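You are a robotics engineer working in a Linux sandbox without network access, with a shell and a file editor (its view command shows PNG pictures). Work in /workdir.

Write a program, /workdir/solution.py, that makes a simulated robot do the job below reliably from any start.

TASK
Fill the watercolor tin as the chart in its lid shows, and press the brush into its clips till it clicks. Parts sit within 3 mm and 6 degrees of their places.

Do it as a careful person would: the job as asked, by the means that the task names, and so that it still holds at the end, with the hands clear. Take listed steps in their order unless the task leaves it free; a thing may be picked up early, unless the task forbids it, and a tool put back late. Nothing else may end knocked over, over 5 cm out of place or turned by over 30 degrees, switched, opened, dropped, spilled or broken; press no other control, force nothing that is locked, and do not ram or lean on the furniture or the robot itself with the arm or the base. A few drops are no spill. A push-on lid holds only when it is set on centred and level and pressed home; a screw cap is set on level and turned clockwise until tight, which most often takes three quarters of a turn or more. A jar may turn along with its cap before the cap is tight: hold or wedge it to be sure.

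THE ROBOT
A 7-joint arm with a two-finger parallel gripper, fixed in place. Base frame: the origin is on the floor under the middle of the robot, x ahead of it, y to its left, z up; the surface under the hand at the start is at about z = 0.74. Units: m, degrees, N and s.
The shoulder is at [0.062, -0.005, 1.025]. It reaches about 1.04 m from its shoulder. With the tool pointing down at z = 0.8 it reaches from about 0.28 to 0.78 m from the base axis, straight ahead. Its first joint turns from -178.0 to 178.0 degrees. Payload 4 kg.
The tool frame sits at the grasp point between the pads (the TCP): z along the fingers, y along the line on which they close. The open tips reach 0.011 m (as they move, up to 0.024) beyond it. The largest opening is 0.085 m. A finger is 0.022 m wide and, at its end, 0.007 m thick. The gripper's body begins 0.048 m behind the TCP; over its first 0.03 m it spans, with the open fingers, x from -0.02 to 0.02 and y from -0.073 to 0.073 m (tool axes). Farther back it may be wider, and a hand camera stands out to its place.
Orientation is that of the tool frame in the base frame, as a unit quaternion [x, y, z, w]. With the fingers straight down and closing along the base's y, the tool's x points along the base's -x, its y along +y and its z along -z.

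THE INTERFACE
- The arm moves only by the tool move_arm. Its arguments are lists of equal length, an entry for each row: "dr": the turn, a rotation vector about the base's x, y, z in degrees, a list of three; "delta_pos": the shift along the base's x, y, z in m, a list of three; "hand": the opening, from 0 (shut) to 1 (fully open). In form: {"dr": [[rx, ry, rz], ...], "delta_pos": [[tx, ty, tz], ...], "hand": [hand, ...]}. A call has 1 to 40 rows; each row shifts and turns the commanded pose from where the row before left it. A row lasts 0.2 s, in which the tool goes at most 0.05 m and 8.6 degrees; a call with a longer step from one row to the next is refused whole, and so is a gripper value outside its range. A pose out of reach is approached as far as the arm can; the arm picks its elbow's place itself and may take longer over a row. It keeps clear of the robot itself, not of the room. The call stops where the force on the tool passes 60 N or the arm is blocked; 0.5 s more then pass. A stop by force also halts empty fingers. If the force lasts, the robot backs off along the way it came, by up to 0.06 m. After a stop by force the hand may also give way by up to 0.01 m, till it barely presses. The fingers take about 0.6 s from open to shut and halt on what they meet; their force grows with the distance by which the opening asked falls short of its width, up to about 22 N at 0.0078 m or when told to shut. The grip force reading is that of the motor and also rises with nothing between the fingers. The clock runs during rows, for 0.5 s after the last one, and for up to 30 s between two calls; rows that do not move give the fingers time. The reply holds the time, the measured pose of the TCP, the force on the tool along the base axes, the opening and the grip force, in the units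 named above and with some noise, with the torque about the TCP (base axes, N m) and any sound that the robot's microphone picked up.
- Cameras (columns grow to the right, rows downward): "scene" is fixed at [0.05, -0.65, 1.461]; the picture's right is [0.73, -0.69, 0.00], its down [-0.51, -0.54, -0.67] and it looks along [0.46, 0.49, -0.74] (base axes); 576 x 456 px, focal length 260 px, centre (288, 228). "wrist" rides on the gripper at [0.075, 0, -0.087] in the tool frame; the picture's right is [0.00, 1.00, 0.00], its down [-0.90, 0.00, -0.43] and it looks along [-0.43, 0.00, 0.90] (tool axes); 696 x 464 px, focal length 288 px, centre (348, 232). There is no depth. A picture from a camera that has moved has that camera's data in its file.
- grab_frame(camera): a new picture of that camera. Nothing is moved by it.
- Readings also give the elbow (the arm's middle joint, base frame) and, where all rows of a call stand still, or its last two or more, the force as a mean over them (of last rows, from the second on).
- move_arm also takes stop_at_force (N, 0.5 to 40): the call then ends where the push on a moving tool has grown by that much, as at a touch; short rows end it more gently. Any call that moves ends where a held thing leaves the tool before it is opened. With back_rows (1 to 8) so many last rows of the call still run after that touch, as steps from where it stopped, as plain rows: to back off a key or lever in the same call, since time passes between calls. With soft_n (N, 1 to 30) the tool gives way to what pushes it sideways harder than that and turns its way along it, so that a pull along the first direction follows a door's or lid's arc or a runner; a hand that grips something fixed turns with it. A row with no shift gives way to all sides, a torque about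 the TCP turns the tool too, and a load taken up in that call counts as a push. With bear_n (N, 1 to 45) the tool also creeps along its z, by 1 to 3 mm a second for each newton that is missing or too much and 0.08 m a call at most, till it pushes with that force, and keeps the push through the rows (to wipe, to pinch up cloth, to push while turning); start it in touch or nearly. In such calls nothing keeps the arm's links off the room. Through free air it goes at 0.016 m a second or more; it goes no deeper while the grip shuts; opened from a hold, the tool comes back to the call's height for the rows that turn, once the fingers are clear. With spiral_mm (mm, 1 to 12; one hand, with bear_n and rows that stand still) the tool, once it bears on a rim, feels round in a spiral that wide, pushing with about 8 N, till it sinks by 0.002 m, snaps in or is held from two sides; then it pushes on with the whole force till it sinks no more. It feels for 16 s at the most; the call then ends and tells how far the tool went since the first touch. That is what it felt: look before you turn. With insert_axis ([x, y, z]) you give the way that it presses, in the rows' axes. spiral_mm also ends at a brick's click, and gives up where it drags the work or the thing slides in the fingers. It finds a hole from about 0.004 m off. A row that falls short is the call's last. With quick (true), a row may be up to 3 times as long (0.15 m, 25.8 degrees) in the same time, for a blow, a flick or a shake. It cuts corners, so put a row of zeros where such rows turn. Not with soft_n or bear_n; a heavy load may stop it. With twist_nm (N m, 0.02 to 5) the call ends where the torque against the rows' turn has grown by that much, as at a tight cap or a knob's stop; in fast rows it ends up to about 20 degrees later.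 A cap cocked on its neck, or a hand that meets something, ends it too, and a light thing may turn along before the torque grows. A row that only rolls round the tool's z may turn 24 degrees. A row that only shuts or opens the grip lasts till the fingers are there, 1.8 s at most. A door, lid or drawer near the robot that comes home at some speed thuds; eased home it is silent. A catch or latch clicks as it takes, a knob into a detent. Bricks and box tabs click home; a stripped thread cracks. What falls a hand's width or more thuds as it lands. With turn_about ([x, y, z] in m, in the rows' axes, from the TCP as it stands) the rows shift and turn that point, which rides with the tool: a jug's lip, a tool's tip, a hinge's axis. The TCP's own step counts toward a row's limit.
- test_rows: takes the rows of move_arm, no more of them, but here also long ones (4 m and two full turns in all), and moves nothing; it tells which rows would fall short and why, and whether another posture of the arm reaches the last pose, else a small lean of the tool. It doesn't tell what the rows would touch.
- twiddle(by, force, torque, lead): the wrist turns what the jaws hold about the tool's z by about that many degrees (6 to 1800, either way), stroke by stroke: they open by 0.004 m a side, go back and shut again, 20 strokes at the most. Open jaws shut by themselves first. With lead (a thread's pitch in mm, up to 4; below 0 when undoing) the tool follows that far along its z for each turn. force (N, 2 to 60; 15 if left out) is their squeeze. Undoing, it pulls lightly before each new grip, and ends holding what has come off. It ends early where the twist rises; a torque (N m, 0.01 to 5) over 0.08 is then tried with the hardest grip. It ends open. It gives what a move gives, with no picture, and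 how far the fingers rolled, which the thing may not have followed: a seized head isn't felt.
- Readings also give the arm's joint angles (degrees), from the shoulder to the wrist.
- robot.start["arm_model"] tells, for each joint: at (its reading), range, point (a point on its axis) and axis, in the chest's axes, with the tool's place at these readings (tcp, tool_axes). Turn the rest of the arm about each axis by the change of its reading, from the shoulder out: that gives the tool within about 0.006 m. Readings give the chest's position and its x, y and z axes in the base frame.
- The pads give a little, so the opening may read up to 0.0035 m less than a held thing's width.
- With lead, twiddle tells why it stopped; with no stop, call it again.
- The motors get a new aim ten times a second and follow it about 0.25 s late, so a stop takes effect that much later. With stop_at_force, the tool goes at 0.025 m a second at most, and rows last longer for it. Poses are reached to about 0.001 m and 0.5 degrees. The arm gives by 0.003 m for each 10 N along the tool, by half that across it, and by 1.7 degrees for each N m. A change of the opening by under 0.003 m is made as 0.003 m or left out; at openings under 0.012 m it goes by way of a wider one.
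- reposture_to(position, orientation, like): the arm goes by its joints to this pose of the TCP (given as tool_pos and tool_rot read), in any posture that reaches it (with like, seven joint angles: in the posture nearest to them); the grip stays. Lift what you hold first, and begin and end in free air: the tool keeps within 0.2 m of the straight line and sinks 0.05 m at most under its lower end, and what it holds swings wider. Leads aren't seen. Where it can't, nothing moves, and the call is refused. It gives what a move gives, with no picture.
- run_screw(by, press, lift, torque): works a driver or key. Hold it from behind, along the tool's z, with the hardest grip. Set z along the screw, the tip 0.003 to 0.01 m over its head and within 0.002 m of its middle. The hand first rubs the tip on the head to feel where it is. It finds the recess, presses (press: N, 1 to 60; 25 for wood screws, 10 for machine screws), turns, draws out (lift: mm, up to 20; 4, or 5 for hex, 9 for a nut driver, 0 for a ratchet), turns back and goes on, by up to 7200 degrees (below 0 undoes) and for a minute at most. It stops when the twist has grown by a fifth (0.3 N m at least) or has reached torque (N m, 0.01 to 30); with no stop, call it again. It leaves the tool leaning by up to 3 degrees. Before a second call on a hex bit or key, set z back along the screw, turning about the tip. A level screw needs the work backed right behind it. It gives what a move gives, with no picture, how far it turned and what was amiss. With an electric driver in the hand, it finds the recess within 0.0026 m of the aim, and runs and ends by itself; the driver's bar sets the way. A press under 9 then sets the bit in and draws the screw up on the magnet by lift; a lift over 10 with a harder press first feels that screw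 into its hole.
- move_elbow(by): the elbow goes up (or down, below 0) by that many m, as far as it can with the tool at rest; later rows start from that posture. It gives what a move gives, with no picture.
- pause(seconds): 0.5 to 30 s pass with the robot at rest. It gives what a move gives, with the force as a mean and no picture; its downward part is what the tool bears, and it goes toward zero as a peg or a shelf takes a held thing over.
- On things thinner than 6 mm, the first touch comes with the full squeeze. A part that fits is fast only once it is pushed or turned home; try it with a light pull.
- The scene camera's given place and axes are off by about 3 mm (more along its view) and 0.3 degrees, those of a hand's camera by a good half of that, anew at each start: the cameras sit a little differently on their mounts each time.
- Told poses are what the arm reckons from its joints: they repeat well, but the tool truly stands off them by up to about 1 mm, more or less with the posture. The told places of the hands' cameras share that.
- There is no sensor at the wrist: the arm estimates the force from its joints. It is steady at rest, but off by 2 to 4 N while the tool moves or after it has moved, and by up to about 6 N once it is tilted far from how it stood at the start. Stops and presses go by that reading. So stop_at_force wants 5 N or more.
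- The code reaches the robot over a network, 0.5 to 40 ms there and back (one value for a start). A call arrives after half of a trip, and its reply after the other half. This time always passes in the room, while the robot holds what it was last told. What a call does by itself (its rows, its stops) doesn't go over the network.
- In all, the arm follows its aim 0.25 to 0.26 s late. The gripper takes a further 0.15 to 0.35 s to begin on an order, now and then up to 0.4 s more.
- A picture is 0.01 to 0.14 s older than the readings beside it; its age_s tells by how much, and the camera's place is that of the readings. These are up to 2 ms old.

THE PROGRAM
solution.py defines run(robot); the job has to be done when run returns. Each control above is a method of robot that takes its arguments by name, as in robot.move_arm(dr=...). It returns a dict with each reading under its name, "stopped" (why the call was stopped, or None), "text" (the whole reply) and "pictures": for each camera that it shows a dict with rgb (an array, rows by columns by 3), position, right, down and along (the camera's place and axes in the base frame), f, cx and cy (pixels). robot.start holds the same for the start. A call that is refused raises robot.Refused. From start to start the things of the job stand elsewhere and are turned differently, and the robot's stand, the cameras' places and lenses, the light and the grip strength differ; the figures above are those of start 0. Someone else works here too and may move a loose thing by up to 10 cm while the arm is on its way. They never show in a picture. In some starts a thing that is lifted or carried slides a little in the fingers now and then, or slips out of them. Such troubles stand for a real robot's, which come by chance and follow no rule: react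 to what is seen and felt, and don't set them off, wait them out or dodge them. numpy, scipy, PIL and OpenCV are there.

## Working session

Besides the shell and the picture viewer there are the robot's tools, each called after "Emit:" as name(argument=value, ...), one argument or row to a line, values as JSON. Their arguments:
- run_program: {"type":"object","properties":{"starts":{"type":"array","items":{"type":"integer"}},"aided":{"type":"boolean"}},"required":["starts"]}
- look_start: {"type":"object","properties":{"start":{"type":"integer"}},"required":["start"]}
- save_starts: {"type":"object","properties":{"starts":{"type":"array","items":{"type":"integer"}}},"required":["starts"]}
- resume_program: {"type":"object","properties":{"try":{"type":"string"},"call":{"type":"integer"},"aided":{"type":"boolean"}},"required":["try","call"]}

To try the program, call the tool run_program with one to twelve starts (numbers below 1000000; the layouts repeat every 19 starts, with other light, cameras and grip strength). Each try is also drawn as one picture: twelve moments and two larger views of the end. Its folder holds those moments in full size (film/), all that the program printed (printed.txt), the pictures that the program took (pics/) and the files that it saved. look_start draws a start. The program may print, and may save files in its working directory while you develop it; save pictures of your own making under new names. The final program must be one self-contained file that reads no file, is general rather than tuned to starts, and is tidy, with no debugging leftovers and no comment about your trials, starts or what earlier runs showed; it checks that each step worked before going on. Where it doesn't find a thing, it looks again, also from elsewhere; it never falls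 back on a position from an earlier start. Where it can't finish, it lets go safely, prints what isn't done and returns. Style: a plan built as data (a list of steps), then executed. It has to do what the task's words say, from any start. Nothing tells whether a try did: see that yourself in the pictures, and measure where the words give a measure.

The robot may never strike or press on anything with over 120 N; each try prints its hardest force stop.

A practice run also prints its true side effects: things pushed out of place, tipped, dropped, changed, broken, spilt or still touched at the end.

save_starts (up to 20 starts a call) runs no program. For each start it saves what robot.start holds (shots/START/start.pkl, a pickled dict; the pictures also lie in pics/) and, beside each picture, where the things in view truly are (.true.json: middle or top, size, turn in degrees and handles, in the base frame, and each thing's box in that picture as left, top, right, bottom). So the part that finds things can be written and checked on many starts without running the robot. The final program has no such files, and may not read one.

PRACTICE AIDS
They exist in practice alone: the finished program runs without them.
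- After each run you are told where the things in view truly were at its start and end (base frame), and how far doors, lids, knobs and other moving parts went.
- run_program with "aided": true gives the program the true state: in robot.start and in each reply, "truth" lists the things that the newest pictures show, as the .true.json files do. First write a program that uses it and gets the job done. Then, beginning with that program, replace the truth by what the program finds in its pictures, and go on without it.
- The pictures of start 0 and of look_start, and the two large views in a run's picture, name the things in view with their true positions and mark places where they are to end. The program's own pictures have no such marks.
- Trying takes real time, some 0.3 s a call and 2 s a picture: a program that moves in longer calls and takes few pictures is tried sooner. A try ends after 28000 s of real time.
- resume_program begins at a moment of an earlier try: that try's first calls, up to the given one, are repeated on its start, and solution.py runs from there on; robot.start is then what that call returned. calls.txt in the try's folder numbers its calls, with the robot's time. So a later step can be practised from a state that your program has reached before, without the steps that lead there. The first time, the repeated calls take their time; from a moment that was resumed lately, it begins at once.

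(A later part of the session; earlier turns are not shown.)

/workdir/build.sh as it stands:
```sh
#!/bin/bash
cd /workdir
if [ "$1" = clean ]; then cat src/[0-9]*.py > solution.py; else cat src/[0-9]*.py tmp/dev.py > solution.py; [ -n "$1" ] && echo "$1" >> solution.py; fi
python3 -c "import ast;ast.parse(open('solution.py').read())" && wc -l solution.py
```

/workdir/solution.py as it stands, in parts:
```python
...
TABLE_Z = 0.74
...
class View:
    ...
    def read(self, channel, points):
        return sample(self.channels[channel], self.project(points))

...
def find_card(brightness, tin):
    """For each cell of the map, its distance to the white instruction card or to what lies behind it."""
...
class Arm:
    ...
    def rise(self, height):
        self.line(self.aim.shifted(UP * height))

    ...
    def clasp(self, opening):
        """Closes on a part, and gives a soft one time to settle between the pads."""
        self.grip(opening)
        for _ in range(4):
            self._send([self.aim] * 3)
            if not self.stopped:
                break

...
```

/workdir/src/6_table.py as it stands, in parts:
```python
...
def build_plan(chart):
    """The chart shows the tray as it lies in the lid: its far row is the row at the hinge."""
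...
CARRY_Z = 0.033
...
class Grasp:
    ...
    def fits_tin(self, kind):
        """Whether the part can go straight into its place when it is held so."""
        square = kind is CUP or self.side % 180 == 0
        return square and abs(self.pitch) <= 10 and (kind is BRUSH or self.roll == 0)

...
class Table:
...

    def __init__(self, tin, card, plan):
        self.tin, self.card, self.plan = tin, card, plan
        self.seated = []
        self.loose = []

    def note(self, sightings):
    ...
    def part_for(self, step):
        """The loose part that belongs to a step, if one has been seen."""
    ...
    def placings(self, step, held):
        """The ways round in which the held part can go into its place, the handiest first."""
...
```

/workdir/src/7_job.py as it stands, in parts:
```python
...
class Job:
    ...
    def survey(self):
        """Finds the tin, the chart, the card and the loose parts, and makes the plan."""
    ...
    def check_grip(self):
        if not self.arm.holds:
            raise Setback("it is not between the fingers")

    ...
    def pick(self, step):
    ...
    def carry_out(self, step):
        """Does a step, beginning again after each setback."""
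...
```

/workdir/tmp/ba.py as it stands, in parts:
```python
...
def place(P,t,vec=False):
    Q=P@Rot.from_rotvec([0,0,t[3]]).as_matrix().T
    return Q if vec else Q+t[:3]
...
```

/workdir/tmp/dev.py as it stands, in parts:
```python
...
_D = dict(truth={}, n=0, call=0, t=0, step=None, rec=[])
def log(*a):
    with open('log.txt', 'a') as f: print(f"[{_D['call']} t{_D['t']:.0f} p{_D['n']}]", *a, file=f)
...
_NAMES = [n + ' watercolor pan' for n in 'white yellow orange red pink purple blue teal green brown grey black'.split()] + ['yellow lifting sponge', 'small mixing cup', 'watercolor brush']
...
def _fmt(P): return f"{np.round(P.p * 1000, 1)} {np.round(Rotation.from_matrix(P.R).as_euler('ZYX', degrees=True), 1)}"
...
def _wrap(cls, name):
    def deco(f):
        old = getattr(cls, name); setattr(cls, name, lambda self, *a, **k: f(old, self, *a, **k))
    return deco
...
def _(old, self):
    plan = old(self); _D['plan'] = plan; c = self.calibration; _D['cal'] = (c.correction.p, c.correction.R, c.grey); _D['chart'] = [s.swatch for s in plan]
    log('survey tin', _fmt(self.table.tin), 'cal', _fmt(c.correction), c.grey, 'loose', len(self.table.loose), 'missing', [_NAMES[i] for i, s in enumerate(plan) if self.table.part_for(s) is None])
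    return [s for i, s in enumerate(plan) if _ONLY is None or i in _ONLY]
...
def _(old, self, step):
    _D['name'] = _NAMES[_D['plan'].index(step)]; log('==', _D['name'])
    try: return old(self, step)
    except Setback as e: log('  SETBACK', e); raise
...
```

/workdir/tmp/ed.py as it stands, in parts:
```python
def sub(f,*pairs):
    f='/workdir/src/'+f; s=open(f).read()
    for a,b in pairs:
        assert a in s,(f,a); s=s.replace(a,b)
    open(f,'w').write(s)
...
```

```bash
cd /workdir && cat src/7_job.py
```

```text
# ---------------------------------------------------------------- doing the job

HOVER = 0.07
ATTEMPTS = 5
ROUNDS = 2
# In mm: how the tin may have been pushed, and the offsets tried when a part lands on its well's rim.
PUSHES = [(0, 0), (5, 0), (-5, 0), (0, 5), (0, -5)]
NUDGES = [(0, 0), (-1.3, 0), (1.3, 0), (0, 1.3), (0, -1.3), (-2.6, 0), (2.6, 0)]
# How a held part may have slid: mm along the pads, mm along the fingers, and degrees between the pads.
SLIDES = ([(x, 0, 0) for x in (0, 3, -3, 6, -6)] + [(0, z, 0) for z in (2.5, -2.5, 5)]
          + [(0, 0, pitch) for pitch in (5, -5, 10, -10)])
SURVEY = ([(0.46, bearing, 5) for bearing in (48, 16, -16, -48)]
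          + [(0.56, bearing, 22) for bearing in (-44, -15, 15, 44)]
          + [(0.62, bearing, 42) for bearing in (48, 24, 0, -24, -48)])


def lookout(radius, bearing, pitch, height=0.33):
    """The tool's pose that puts the camera at a place above the table."""
    axes = hand_turn(bearing, pitch)
    camera = from_polar((radius, bearing, TABLE_Z + height, 0.0, 0.0, 0.0))
    return Pose(camera.p - axes @ CAMERA_MOUNT.p, axes)


def lookouts_at(point):
    """Poses from which the camera sees a point and its surroundings."""
    radius, bearing = to_polar(Pose(point))[:2]
    stand = float(np.clip(radius - 0.03, 0.4, 0.62))
    pitch = float(np.clip(14 + math.degrees(math.atan2(radius - stand, 0.27)), 0, 45))
    return [lookout(stand, bearing + side, pitch, 0.27) for side in (0, 12, -12)]


class Job:
    def __init__(self, robot):
        self.arm = Arm(robot)
        self.calibration = self.table = None
        self.held = None            # the held part's pose in the tool's frame
        self.trim = np.zeros(3)     # the offset, in the hand's level axes, with which parts go in best
        self.last_places = {}       # for each step, where its part was last known to be

    # -- looking

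    def look(self):
        return View(*self.arm.picture(), self.calibration)

    def travel(self, goal):
        stride = 0.045 if self.held is None else 0.025
        self.arm.follow(self.table.route(self.arm.polar(), goal, stride))

    def look_from(self, pose):
        if self.held is None:
            self.arm.opening = FULL_OPENING
        self.travel(pose)
        return self.look().without_hand()

    def survey(self):
        """Finds the tin, the chart, the card and the loose parts, and makes the plan."""
        self.arm.grip(FULL_OPENING)
        shots = []
        for height in (0.33, 0.37):
            with contextlib.suppress(Setback):
                self.arm.reposture(lookout(*SURVEY[0], height))
            for stop in SURVEY:
                with contextlib.suppress(Setback):
                    self.arm.follow(swing([self.arm.polar(), to_polar(lookout(*stop, height))], 0.045))
                shots.append(self.arm.picture())
            self.calibration = calibrate(shots)
            views = [View(*shot, self.calibration).without_hand() for shot in shots]
            brightness = table_map(views)
            tin, quality = find_tin(views, brightness)
            chart = read_chart(views, tin)
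            if quality > 0.45 and chart is not None:
                self.table = Table(flat(*tin.p[:2], TABLE_Z, tin.yaw), find_card(brightness, tin), build_plan(chart))
                for view in views:
                    self.observe(view)
                return self.table.plan
        raise Setback("the tin and its chart are not to be seen")

    def observe(self, view):
        """Notes the loose parts that a view shows on the table."""
        table, tin = self.table, tin_box(self.table.tin)
        table.note(find_parts(view, lambda point: tin.distance(point) > 0 and table.card_room(point) > 0.01
                              and to_polar(Pose(point))[0] < 1.0))

    def measure_tin(self, view, covers=()):
        """The tin as this very view shows it, so that the camera's errors cancel; None if it does not."""
        view = view.without(box.corners(0.001) for box in [*self.table.seated_boxes(), *covers])
        tin, quality = max((fit([view], tin_outline, self.table.tin @ Pose((x * MM, y * MM, 0)),
                                (3, 3, 1, 0.3, 0.3, 1), (8, 5, 3, 2, 2)) for x, y in PUSHES),
                           key=lambda found: found[1])
        return tin if quality > 0.5 else None

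    def matched(self, views, covers=()):
        """The views that show the tin, each moved so that they agree on where it is."""
        tins = [self.measure_tin(view, covers) for view in views]
        return [view.moved(self.table.tin @ tin.inverse()) for view, tin in zip(views, tins) if tin is not None]

    def survey_tin(self):
        """Looks at the tray and the lid from several sides, and finds the tin anew in case it was moved."""
        table = self.table
        views = [self.look_from(pose) for y in (0, LID_Y) for pose in lookouts_at(table.tin.carry((0, y, 0)))]
        bare = [view.without(box.corners(0.001) for box in table.seated_boxes()) for view in views]
        tin, quality = find_tin(views, table_map(views))
        tin, quality = fit(bare, tin_outline, tin, (3, 3, 1, 0.2, 0.2, 1))
        if quality > 0.4:
            table.tin = flat(*tin.p[:2], TABLE_Z, tin.yaw)
        return self.matched(views)

    def search_tin(self, step):
        table, views = self.table, self.survey_tin()
        for view in views:
            self.observe(view)
        tin, seated = tin_box(table.tin), [box.pose.p for box in table.seated_boxes()]
        strays = find_strays(views, step.kind, step.swatch, lambda point: tin.distance(point) < 0.025 and all(
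            np.linalg.norm(point - place) > 0.011 for place in seated))
        best = max(strays, key=lambda seen: seen.quality, default=None)
        if best is not None and best.pose.p[2] > TABLE_Z + 0.0015:
            table.note([replace(best, stray=True)])
        return table.part_for(step) is not None

    def search_from(self, poses, step):
        for pose in poses:
            self.observe(self.look_from(pose))
            if self.table.part_for(step) is not None:
                return True
        return False

    def search(self, step):
        """Looks for a step's part where it was last, on the tin, and then all over the table."""
        place = self.last_places.get(step)
        on_table = place is not None and tin_box(self.table.tin).distance(place * (1, 1, 0)) > 0.03
        if not (on_table and self.search_from(lookouts_at(place), step) or self.search_tin(step)
                or self.search_from([lookout(*stop) for stop in SURVEY], step)):
            raise Setback("it is not to be found")

    def measure_held(self, view, kind):
        """Looks how the part sits between the pads; the further it seems to have slid, the better it must fit."""
        self.check_grip()
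        pivot = view.tool @ Pose(self.held.carry((0, 0, kind.size[2] / 2)))
        taken = view.tool @ self.held
        spread = np.r_[np.abs(self.held.R.T) @ (1.2, 0.3, 1.1), np.abs(self.held.R.T) @ (0.4, 0.8, 0.8)]

        def merit(seen):
            slid = pivot.local(seen.middle) / (1.5 * MM, 1.5 * MM, 3 * MM)
            return seen.quality - min(0.01 * (slid @ slid + np.sum(taken.turn_to(seen.pose) ** 2)), 0.2)

        slides = [Pose((x * MM, 0, z * MM), turn(pitch=pitch)) for x, z, pitch in SLIDES]
        best = max((examine([view], kind, pivot @ slide @ pivot.inverse() @ taken, spread, (6, 4, 3, 2))
                    for slide in slides), key=merit)
        if best.quality > 0.55:
            self.held = view.tool.inverse() @ best.pose

    def in_place(self, step, views):
        """Whether the views show the step's part down in its place."""
        kind, place = step.kind, self.table.tin @ step.place

        def above_tray(view, pose):
            return {channel: edges[edges[:, 0, 2] > TRAY_Z - FLOOR_Z + 0.002]
                    for channel, edges in kind.outline(view, pose).items()}

        seen = examine(views, replace(kind, outline=above_tray), place, (2, 2, 3, 6, 6, 4), (5, 4, 3, 2, 2))
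        seen.kind = kind
        off, middle = place.inverse() @ seen.pose, place.local(seen.middle) - UP * kind.size[2] / 2
        proud = Box(off, kind.size).corners()[:, 2].max() - kind.size[2]
        return (plausible(views, seen) and np.linalg.norm(middle[:2]) < 0.002 and middle[2] > -0.0025
                and proud < 0.0035 and (kind is CUP or abs(off.yaw) < 6)
                and (kind is not PAN or seen.unlike(step.swatch) < MISMATCH_LIMIT))

    # -- handling

    def check_grip(self):
        if not self.arm.holds:
            raise Setback("it is not between the fingers")

    def approach(self, step):
        """Brings the open hand over the step's part, and makes sure that it lies there."""
        table = self.table
        for _ in range(5):
            lost = table.part_for(step) is None
            if lost:
                self.search(step)
            seen = table.part_for(step)
            self.last_places[step] = seen.middle
            grasp = table.choose_grasp(step, seen)
            self.arm.opening = max(grasp.opening(step.kind), 0.056)
            self.travel(grasp.tool(seen).shifted(UP * HOVER))
            if seen.stray:
                return seen
            self.observe(self.look().without_hand())
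            table.forget(seen)
            fresh = table.part_for(step)
            if fresh is not None and apart(fresh.pose, seen.pose) < 0.01:
                return fresh
            if fresh is None and lost:
                return seen
        raise Setback("it does not stay where it is seen")

    def pick(self, step):
        arm, kind = self.arm, step.kind
        seen = self.approach(step)
        grasp = self.table.choose_grasp(step, seen)
        self.table.forget(seen)
        tool = grasp.tool(seen)
        arm.opening = grasp.opening(kind)
        self.travel(tool.shifted(UP * HOVER))
        arm.settle(tool.shifted(UP * 0.025), 0.0006)
        if arm.lower(tool.p[2]) > 0.003:
            raise Setback("a finger came down on something")
        held = held_by(arm.pose, seen)
        arm.clasp(float(np.abs(held.R[1]) @ kind.size) - kind.squeeze)
        self.check_grip()
        self.held = held
        arm.rise(max(TABLE_Z + CARRY_Z - seen.pose.p[2], 0.02))
        return seen

    def release(self, step):
        arm = self.arm
        width = max(arm.gap, float(np.abs(self.held.R[1]) @ step.kind.size))
        self.last_places[step], self.held = (arm.pose @ self.held).p, None
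        arm.grip(width + 0.007)
        arm.rise(HOVER)

    def set_aside(self, step):
        """Sets the held part down where it can be taken again from straight above."""
        self.travel(self.table.free_spot(self.arm.aim, self.held).shifted(UP * CARRY_Z))
        self.measure_held(self.look(), step.kind)
        part = self.arm.pose @ self.held
        spot = flat(part.p[0], part.p[1], TABLE_Z, part.yaw)
        goal = spot @ self.held.inverse()
        self.arm.line(goal.shifted(UP * 0.02))
        self.arm.lower(goal.p[2] - 0.0005)
        self.release(step)
        self.table.note([Sighting(step.kind, spot, colours=[step.swatch] if step.kind is PAN else [])])

    def insert(self, step):
        """Lowers the held part into its place. Tells whether it went in."""
        arm, table, lift = self.arm, self.table, UP * (CARRY_Z - step.place.p[2])
        place = table.placings(step, self.held)[0]
        self.travel((table.tin @ place @ self.held.inverse()).shifted(lift))
        for x, y in NUDGES:
            view = self.look()
            self.measure_held(view, step.kind)
            tin = self.measure_tin(view.without_hand(), [Box(view.tool @ self.held, step.kind.size)])
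            if tin is None or not table.placings(step, self.held):
                break
            table.tin, nudge = flat(*tin.p[:2], TABLE_Z, tin.yaw), np.array([x, y, 0]) * MM
            goal = (tin @ place @ self.held.inverse()).shifted(turn(arm.pose.yaw) @ (self.trim + nudge))
            arm.settle(goal.shifted(lift))
            if arm.lower(goal.p[2]) < 0.003:
                self.trim = np.clip(self.trim + nudge / 2, -0.8 * MM, 0.8 * MM)
                return True
            arm.line(goal.shifted(lift))
        return False

    def check_seat(self, step):
        """Looks at the released part from above and from the other row."""
        table = self.table
        views = [self.look().without_hand()]
        self.travel(self.arm.aim.shifted(table.tin.R @ (0.0, -1.8 * step.place.p[1], 0.0)))
        views = self.matched(views + [self.look().without_hand()], [Box(table.tin @ step.place, step.kind.size)])
        if not (views and self.in_place(step, views)):
            raise Setback("it does not sit in its place")

    @property
    def clicked(self):
        return "snap" in self.arm.heard or "click" in self.arm.heard

    def press_till_click(self, most_n):
        arm, rest = self.arm, self.arm.push
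        for _ in range(14):
            if self.clicked or arm.push - rest > most_n:
                break
            arm.press(0.0015)

    def click_in(self, step):
        """Presses the held brush home; if it slides in the grip, the shut fingers press on top of it."""
        arm, seat = self.arm, self.arm.aim
        self.press_till_click(16)
        arm.press(arm.aim.p[2] - seat.p[2])
        self.release(step)
        if not self.clicked:
            arm.grip(0.0)
            arm.line(seat.shifted(UP * 0.025))
            arm.lower(TABLE_Z + CLIP_Z + BRUSH.size[2] + tip_reach(0.0) - 0.003)
            self.press_till_click(30)
            arm.line(seat.shifted(UP * HOVER))
        if not self.clicked:
            raise Setback("it does not click")

    def attempt(self, step):
        """Takes the step's part, anew from above if the first grip will not do, and puts it in its place."""
        for _ in range(3):
            if not self.pick(step).stray and self.table.placings(step, self.held):
                break
            self.set_aside(step)
        else:
            raise Setback("no grip on it fits its place")
        self.arm.heard = ""
        if not self.insert(step):
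            self.set_aside(step)
            self.survey_tin()
            raise Setback("it does not go into its place")
        if step.kind is BRUSH:
            self.click_in(step)
        else:
            self.release(step)
            self.check_seat(step)

    def recover(self, step):
        """Leaves the hand empty and clear of the table, whatever went wrong."""
        arm = self.arm
        with contextlib.suppress(Setback):
            if self.held is not None and arm.holds:
                arm.rise(max(TABLE_Z + CARRY_Z - (arm.pose @ self.held).p[2], 0.0))
                self.set_aside(step)
        with contextlib.suppress(Setback):
            if self.held is not None:
                self.last_places[step], self.held = (arm.pose @ self.held).p, None
                if arm.holds:
                    arm.lower(arm.pose.p[2] - (self.last_places[step][2] - TABLE_Z))
            arm.grip(arm.gap + 0.007)
            arm.rise(max(TABLE_Z + 0.1 - arm.pose.p[2], 0.0))
        if abs(arm.joints[2]) > 50:
            home = lookout(0.46, to_polar(arm.pose)[1], 5)
            with contextlib.suppress(Setback):
                self.travel(home)
            with contextlib.suppress(Setback):
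                arm.reposture(home)

    def carry_out(self, step):
        """Does a step, beginning again after each setback."""
        for _ in range(ATTEMPTS):
            try:
                self.attempt(step)
            except Setback as setback:
                step.trouble = str(setback)
                self.recover(step)
            else:
                self.table.seated.append(step)
                return

    def inspect(self):
        """Checks all wells once more. The brush is left as it is: it has clicked or it has not."""
        table, views = self.table, self.survey_tin()
        for step in table.plan:
            if views and step.kind is not BRUSH and self.in_place(step, views) != (step in table.seated):
                if step in table.seated:
                    table.seated.remove(step)
                    step.trouble = "it does not sit in its place"
                else:
                    table.seated.append(step)

    def execute(self, plan):
        """Fills the wells and mends what an inspection finds amiss, then does the same with the brush as well."""
        for steps in (plan[:-1], plan):
            for _ in range(ROUNDS):
                for step in steps:
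                    if step not in self.table.seated:
                        self.carry_out(step)
                with contextlib.suppress(Setback):
                    self.inspect()
                if all(step in self.table.seated for step in steps):
                    break
        return [step for step in plan if step not in self.table.seated]


def run(robot):
    job = Job(robot)
    try:
        plan = job.survey()
    except Setback as setback:
        print(f"Nothing is done: {setback}.")
        return
    for step in job.execute(plan):
        print(f"Not done: {step.name}; {step.trouble}.")
```

```bash
cd /workdir && cat tmp/dev.py && cat tmp/sum.sh && cat tmp/ed.py && ls runs | tail -20
```

```text
# ================= DEV
import pickle as _pk, time as _tm, traceback as _tb
np.set_printoptions(suppress=True, linewidth=200)
_D = dict(truth={}, n=0, call=0, t=0, step=None, rec=[])
def log(*a):
    with open('log.txt', 'a') as f: print(f"[{_D['call']} t{_D['t']:.0f} p{_D['n']}]", *a, file=f)
class _Spy:
    def __init__(s, r): s.r = r; s.start = r.start; s.Refused = r.Refused
    def __getattr__(s, name):
        def call(**kw):
            o = getattr(s.r, name)(**kw); _D['call'] += 1; _D['t'] = o.get('t', _D['t'])
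            if name == 'grab_frame':
                _D['n'] += 1; _D['now'] = {x['name']: x for x in o.get('truth', [])}; _D['truth'].update(_D['now']); _D['pic'] = o['pictures']['wrist']
            else:
                j = o.get('joint angles')
                if o.get('stopped') or o.get('heard'): log('   ', 'STOP', str(o.get('stopped')).replace('the force on the tool changed by as much as was asked', 'F').replace('stopped in ', '').split(';')[0], o.get('heard'), o.get('force'), o.get('tool_pos'))
                if j and (abs(j[2]) > 80 or abs(j[4]) > 100 or o['elbow'][2] < 1.03 or j[5] < 0 or abs(j[6]) > 165): log('    joints', j, o['elbow'])
                with open('moves.txt', 'a') as f: print(_D['call'], o.get('t'), len(kw.get('dr', [])), o.get('tool_pos'), j, o.get('finger_gap'), o.get('grasp_force'), o.get('force'), file=f)
            return o
        return call
_NAMES = [n + ' watercolor pan' for n in 'white yellow orange red pink purple blue teal green brown grey black'.split()] + ['yellow lifting sponge', 'small mixing cup', 'watercolor brush']
def _tr(): 
    t = _D.get('now', {}).get(_D['name']); return t and (t['centre'], t.get('yaw'), t.get('tilt'))
def _fmt(P): return f"{np.round(P.p * 1000, 1)} {np.round(Rotation.from_matrix(P.R).as_euler('ZYX', degrees=True), 1)}"
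def _keep(tag, job, **kw):
    pic = dict(_D['pic']); pic['rgb'] = cv2.imencode('.png', np.asarray(pic['rgb']))[1] if _SAVE else None
    _D['rec'].append(dict(tag=tag, n=_D['n'], name=_D['name'], pic=pic, tool=(job.arm.pose.p, job.arm.pose.R), gap=job.arm.gap, truth=_D.get('now'), tin=(job.table.tin.p, job.table.tin.R), seated=[_D['plan'].index(s) for s in job.table.seated], **kw))
_SAVE = True
def _wrap(cls, name):
    def deco(f):
        old = getattr(cls, name); setattr(cls, name, lambda self, *a, **k: f(old, self, *a, **k))
    return deco
@_wrap(Job, 'survey')
def _(old, self):
    plan = old(self); _D['plan'] = plan; c = self.calibration; _D['cal'] = (c.correction.p, c.correction.R, c.grey); _D['chart'] = [s.swatch for s in plan]
    log('survey tin', _fmt(self.table.tin), 'cal', _fmt(c.correction), c.grey, 'loose', len(self.table.loose), 'missing', [_NAMES[i] for i, s in enumerate(plan) if self.table.part_for(s) is None])
    return [s for i, s in enumerate(plan) if _ONLY is None or i in _ONLY]
@_wrap(Job, 'attempt')
def _(old, self, step):
    _D['name'] = _NAMES[_D['plan'].index(step)]; log('==', _D['name'])
    try: return old(self, step)
    except Setback as e: log('  SETBACK', e); raise
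@_wrap(Job, 'search')
def _(old, self, step):
    log('  SEARCH', self.last_places.get(step)); return old(self, step)
@_wrap(Job, 'look')
def _(old, self):
    v = old(self); _keep(_D.get('tag') or _ins.currentframe().f_back.f_back.f_code.co_name, self, held=self.held and (self.held.p, self.held.R)); return v
@_wrap(Job, 'survey_tin')
def _(old, self):
    _D['tag'] = 'tin%d' % _D['n']
    try: r = old(self)
    finally: _D['tag'] = None
    log('  survey_tin', _fmt(self.table.tin), len(r)); _D['views'] = r; return r
@_wrap(Job, 'search_tin')
def _(old, self, step):
    t0 = _tm.process_time(); r = old(self, step); s = self.table.part_for(step); t = _D['truth'].get(_D['name'])
    ok = s is not None and t and np.linalg.norm(s.middle - t['centre']) < 0.004
    log('  STRAY', 'ok' if ok else 'BAD', s and (np.round(s.middle * 1000, 1), round(s.pose.yaw), round(s.pose.tilt), round(s.quality, 2), s.stray), 'truth', t and (t['centre'], t['yaw'], t['tilt']), 'cpu', round(_tm.process_time() - t0))
    return r
@_wrap(Job, 'insert')
def _(old, self, step):
    if _DROP and _D.setdefault('drops', []).count(step) < _DROP:
        _D['drops'].append(step); g = _D.setdefault('rng', np.random.default_rng(int(self.table.tin.p[1] * 1e5) % 1000)); tb = self.table
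        for _ in range(50):
            xy = (g.uniform(-.15, .15), g.uniform(-.08, .21)) if g.random() < .6 else step.place.p[:2] + g.normal(0, .015, 2)
            goal = tb.tin @ flat(*xy, CARRY_Z, tb.placings(step, self.held)[0].yaw + g.normal(0, 15)) @ self.held.inverse()
            if reachable(goal) and to_polar(goal)[0] > .27: break
        self.travel(goal); self.arm.grip(self.arm.gap + .015); raise Setback('injected drop')
    return old(self, step)
@_wrap(Job, 'measure_tin')
def _(old, self, view, covers=()):
    r = old(self, view, covers); _D.setdefault('tq', []).append(round(_D['q'], 2))
    if r is None: log('  TIN LOST', _D['q'])
    return r
_fit, _examine = fit, examine
def fit(*a, **k):
    r = _fit(*a, **k); _D['q'] = r[1]; return r
def examine(*a, **k):
    _D['seen'] = _examine(*a, **k); return _D['seen']
@_wrap(Job, 'approach')
def _(old, self, step):
    s = old(self, step); log('  seen', np.round(s.middle * 1000, 1), round(s.pose.yaw, 1), 'q', round(s.quality, 2), 'truth', _tr(), 'mis', step.kind is PAN and round(mismatch(s.colours[0], step.swatch), 2)); return s
@_wrap(Table, 'choose_grasp')
def _(old, self, step, seen):
    t = _tm.process_time(); g = old(self, step, seen); log('  grasp', list(vars(g).values()), 'r', round(to_polar(seen.pose)[0], 3), 'room', round(1000 * self.room(g.tool(seen), g.opening(seen.kind), self.obstacles(seen.middle, seen)), 1), 'cpu', round(_tm.process_time() - t, 1)); return g
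@_wrap(Job, 'measure_held')
def _(old, self, view, kind):
    a = self.held; _D['rec'][-1]['tag'] = 'held'; r = old(self, view, kind)
    log('  held change', _fmt(a.inverse() @ self.held), 'gap', self.arm.gap, 'mid', np.round((view.tool @ self.held).carry((0, 0, kind.size[2] / 2)) * 1000, 1), 'truth', _tr()); return r
@_wrap(Job, 'set_aside')
def _(old, self, step):
    log('  ASIDE'); return old(self, step)
@_wrap(Arm, 'lower')
def _(old, self, z):
    a = self.aim; r = old(self, z); log('  lower', round(r * 1000, 1), 'drift', np.round((self.pose.p - a.p)[:2] * 1000, 1), 'F', self.push); return r
@_wrap(Job, 'in_place')
def _(old, self, step, views):
    _D['name'] = _NAMES[_D['plan'].index(step)]; r = old(self, step, views); seen = _D['seen']; t = _D['truth'].get(_D['name'])
    log('  in_place', len(views), step.kind.name, r, _fmt((self.table.tin @ step.place).inverse() @ seen.pose), 'q', round(seen.quality, 2), 'mis', round(seen.unlike(step.swatch), 2) if step.kind is PAN else 0, 'truth', t and (t['centre'], t['yaw'], t['tilt']), _D['name'][:6]); return r
_LOOP = 0
@_wrap(Job, 'execute')
def _(old, self, plan):
    if not _LOOP: return old(self, plan)
    step = plan[0]; tb = self.table; g = np.random.default_rng(int(tb.tin.p[1] * 1e5) % 1000)
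    for k in range(_LOOP):
        try:
            self.trim = np.array([[0, 2.8, -2.8][k % 3] * MM * _OFF, 0, 0])
            try: self.attempt(step)
            except Setback as e:
                if 'sit' not in str(e): self.recover(step); continue
            if k in (1, 2, 3): self.survey_tin(); self.in_place(step, _D['views'])
            if k == _LOOP - 1: break
            t = _D['truth'][_D['name']]; tb.loose = [s for s in tb.loose if s.kind is not step.kind]
            tb.note([Sighting(step.kind, flat(*t['centre'][:2], t['centre'][2] - .009, t['yaw']), stray=True)])
            self.pick(step); tool = self.arm.aim
            for _ in range(50):
                goal = from_polar(np.r_[g.uniform(.4, .68), g.uniform(-45, 45), tool.p[2], g.uniform(-90, 90), 0, 0])
                if reachable(goal) and tb.card_room(goal.p) > .15: break
            self.travel(goal); self.set_aside(step)
        except Setback as e: log('  LOOP SETBACK', e); self.recover(step)
    return []
_OFF = 1
import inspect as _ins
_run = run
_ONLY = None
_DROP = 0
def run(robot):
    try: _run(_Spy(robot))
    except Exception: log(_tb.format_exc()); print('EXC', _tb.format_exc()[-300:])
    log('END cpu', round(_tm.process_time()), 'tin q', np.percentile(_D.get('tq', [0]), [0, 5, 50]))
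    _pk.dump(dict(rec=_D['rec'], cal=_D.get('cal'), chart=_D.get('chart')), open('rec.pkl', 'wb'))
for d in runs/$1_start*; do echo "--- ${d#*start}" $(grep -E "lower|held change|ASIDE|==|SETBACK|STRAY|SEARCH|TIN LOST|in_place . \w+ False|left the" $d/log.txt | awk '/==/{printf "|%s:", substr($5,1,3) (substr($6,1,1)=="l"?"S":"")} /ASIDE/{printf " A"} /SEARCH/{printf " ?"} /left the/{printf " SLIP"} /STRAY/{printf " STRAY-%s",$5} /TIN LOST/{printf " TINLOST"} /False/&&/in_place/{printf " NOTIN"} /SETBACK/{printf " [%s %s %s %s]",$6,$7,$8,$9} /held change/{h=1} /lower/{if(h) printf " %s", $5; h=0}' | cut -c1-700); done
def sub(f,*pairs):
    f='/workdir/src/'+f; s=open(f).read()
    for a,b in pairs:
        assert a in s,(f,a); s=s.replace(a,b)
    open(f,'w').write(s)
def cut(f,a,b,new):
    f='/workdir/src/'+f; s=open(f).read(); i=s.index(a); j=s.index(b,i) if b else len(s)
    open(f,'w').write(s[:i]+new+s[j:])
013_start33
014_start32
015_start28
015_start32
015_start34
015_start35
015_start36
015_start37
016_start32
017_start32
018_start32
020_start32
021_start23
021_start28
021_start32
021_start34
021_start35
021_start36
021_start37
021_start38
```

```bash
cd /workdir && cp -r src tmp/src_v14 && cd tmp && python3 - <<'E'
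from ed import sub, cut
sub('7_job.py',
 ('''    def pick(self, step):
        arm, kind''','''    def pick(self, step):
        """Lifts the step's part. Tells whether it is held so that it can go into its place."""
        arm, kind'''),
 ('''        arm.rise(max(TABLE_Z + CARRY_Z - seen.pose.p[2], 0.02))
        return seen
''','''        arm.rise(max(TABLE_Z + CARRY_Z - seen.pose.p[2], 0.02))
        return not seen.stray and grasp.fits_tin(kind) and bool(self.table.placings(step, held))
'''),
 ('''            if not self.pick(step).stray and self.table.placings(step, self.held):
''','''            if self.pick(step):
'''),
 ('''        with contextlib.suppress(Setback):
            if self.held is not None and arm.holds:
                arm.rise(''','''        with contextlib.suppress(Setback):
            if self.held is not None:
                arm.clasp(arm.opening)
                self.check_grip()
                arm.rise('''),
 ('''        """Finds the tin, the chart, the card and the loose parts, and makes the plan."""''',
  '''        """Finds the tin, the card and the loose parts. Gives the colours of the chart."""'''),
 ('''find_card(brightness, tin), build_plan(chart))''','''find_card(brightness, tin))'''),
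 ('''                return self.table.plan
''','''                return chart
'''),
 ('''        """Fills the wells and mends what an inspection finds amiss, then does the same with the brush as well."""
''','''        """Fills the wells, then clicks in the brush; an inspection follows each. Gives the steps not done."""
        self.table.plan = plan
'''),
 ('''        plan = job.survey()
''','''        plan = build_plan(job.survey())
'''),
)
sub('6_table.py',
 ('''    def __init__(self, tin, card, plan):
        self.tin, self.card, self.plan = tin, card, plan
        self.seated = []
        self.loose = []
''','''    def __init__(self, tin, card):
        self.tin, self.card = tin, card
        self.plan = []
        self.seated = []    # the steps whose parts are in their places
        self.loose = []     # the sightings of parts that are not
'''))
s=open('dev.py').read()
a=s.index("@_wrap(Job, 'survey')"); b=s.index("@_wrap(Job, 'attempt')")
s=s[:a]+s[b:]
s=s.replace("""def _(old, self, plan):
    if not _LOOP: return old(self, plan)
""","""def _(old, self, plan):
    self.table.plan = _D['plan'] = plan; c = self.calibration; _D['cal'] = (c.correction.p, c.correction.R, c.grey); _D['chart'] = [s.swatch for s in plan]
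    log('survey tin', _fmt(self.table.tin), 'cal', _fmt(c.correction), c.grey, 'loose', len(self.table.loose), 'missing', [_NAMES[i] for i, s in enumerate(plan) if self.table.part_for(s) is None])
    if _ONLY is None: return old(self, plan)
    plan = [s for i, s in enumerate(plan) if i in _ONLY]
    if not _LOOP:
        for s in plan: self.carry_out(s)
        return []
""")
open('dev.py','w').write(s)
E
cd /workdir && ./build.sh clean && awk 'length>110{print length": "FILENAME":"FNR}' solution.py | sort -rn | head -40; python3 -m pyflakes solution.py 2>&1 | head; python3 - <<'E'
import re,collections
s=open('/workdir/solution.py').read()
w=collections.Counter(re.findall(r'[A-Za-z_]\w*',s))
for m in re.finditer(r'^\s*(?:def|class) (\w+)|^([A-Z_]+(?:, [A-Z_]+)*) =|^import (\w+)',s,re.M):
    for n in (m.group(1) or m.group(2) or m.group(3)).split(', '):
        if w[n]<2: print('unused',n)
E
grep -n -B3 '^# -----' solution.py | grep -v '^--$' | awk -F'[-:]' '{print}' | cut -c1-60 | head -60
```

```text
1421 solution.py
117: solution.py:987
117: solution.py:1003
115: solution.py:229
114: solution.py:901
114: solution.py:552
114: solution.py:1179
113: solution.py:438
113: solution.py:1303
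112: solution.py:898
112: solution.py:644
112: solution.py:1138
111: solution.py:795
111: solution.py:780
111: solution.py:645
111: solution.py:1031
python3.13: No module named pyflakes
unused numpy
unused __matmul__
28-    """A stage did not work out, so its step has to begin
29-
30-
31:# -------------------------------------------------------
139-    return outline * np.array([1.0, -1.0])[:, None]
140-
141-
142:# ------------------------------------------------------
177-    return np.concatenate([pad, dark_inside(pad * (1, -1
178-
179-
180:# ------------------------------------------------------
302-    return [Box(tin @ Pose((x, y, 0)), size) for x, y, *
303-
304-
305:# ------------------------------------------------------
391-    return plane.carry([(column - (size[0] - 1) / 2) * p
392-
393-
394:# ------------------------------------------------------
449-    return pose, float(np.mean(np.abs(misses) < 0.9)) if
450-
451-
452:# ------------------------------------------------------
667-    return float((misses + 0.6 * np.maximum(0.88 - light
668-
669-
670:# ------------------------------------------------------
825-        return self.robot.grab_frame(camera="wrist")["pi
826-
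827-
828:# ------------------------------------------------------
848-                   Step("the brush", BRUSH, Pose((BRUSH_
849-
850-
851:# ------------------------------------------------------
1041-    return Pose(middle - axes[:, 2] * seen.kind.size[2]
1042-
1043-
1044:# -----------------------------------------------------
```

```bash
cd /workdir && ./build.sh
```

```text
1556 solution.py
```

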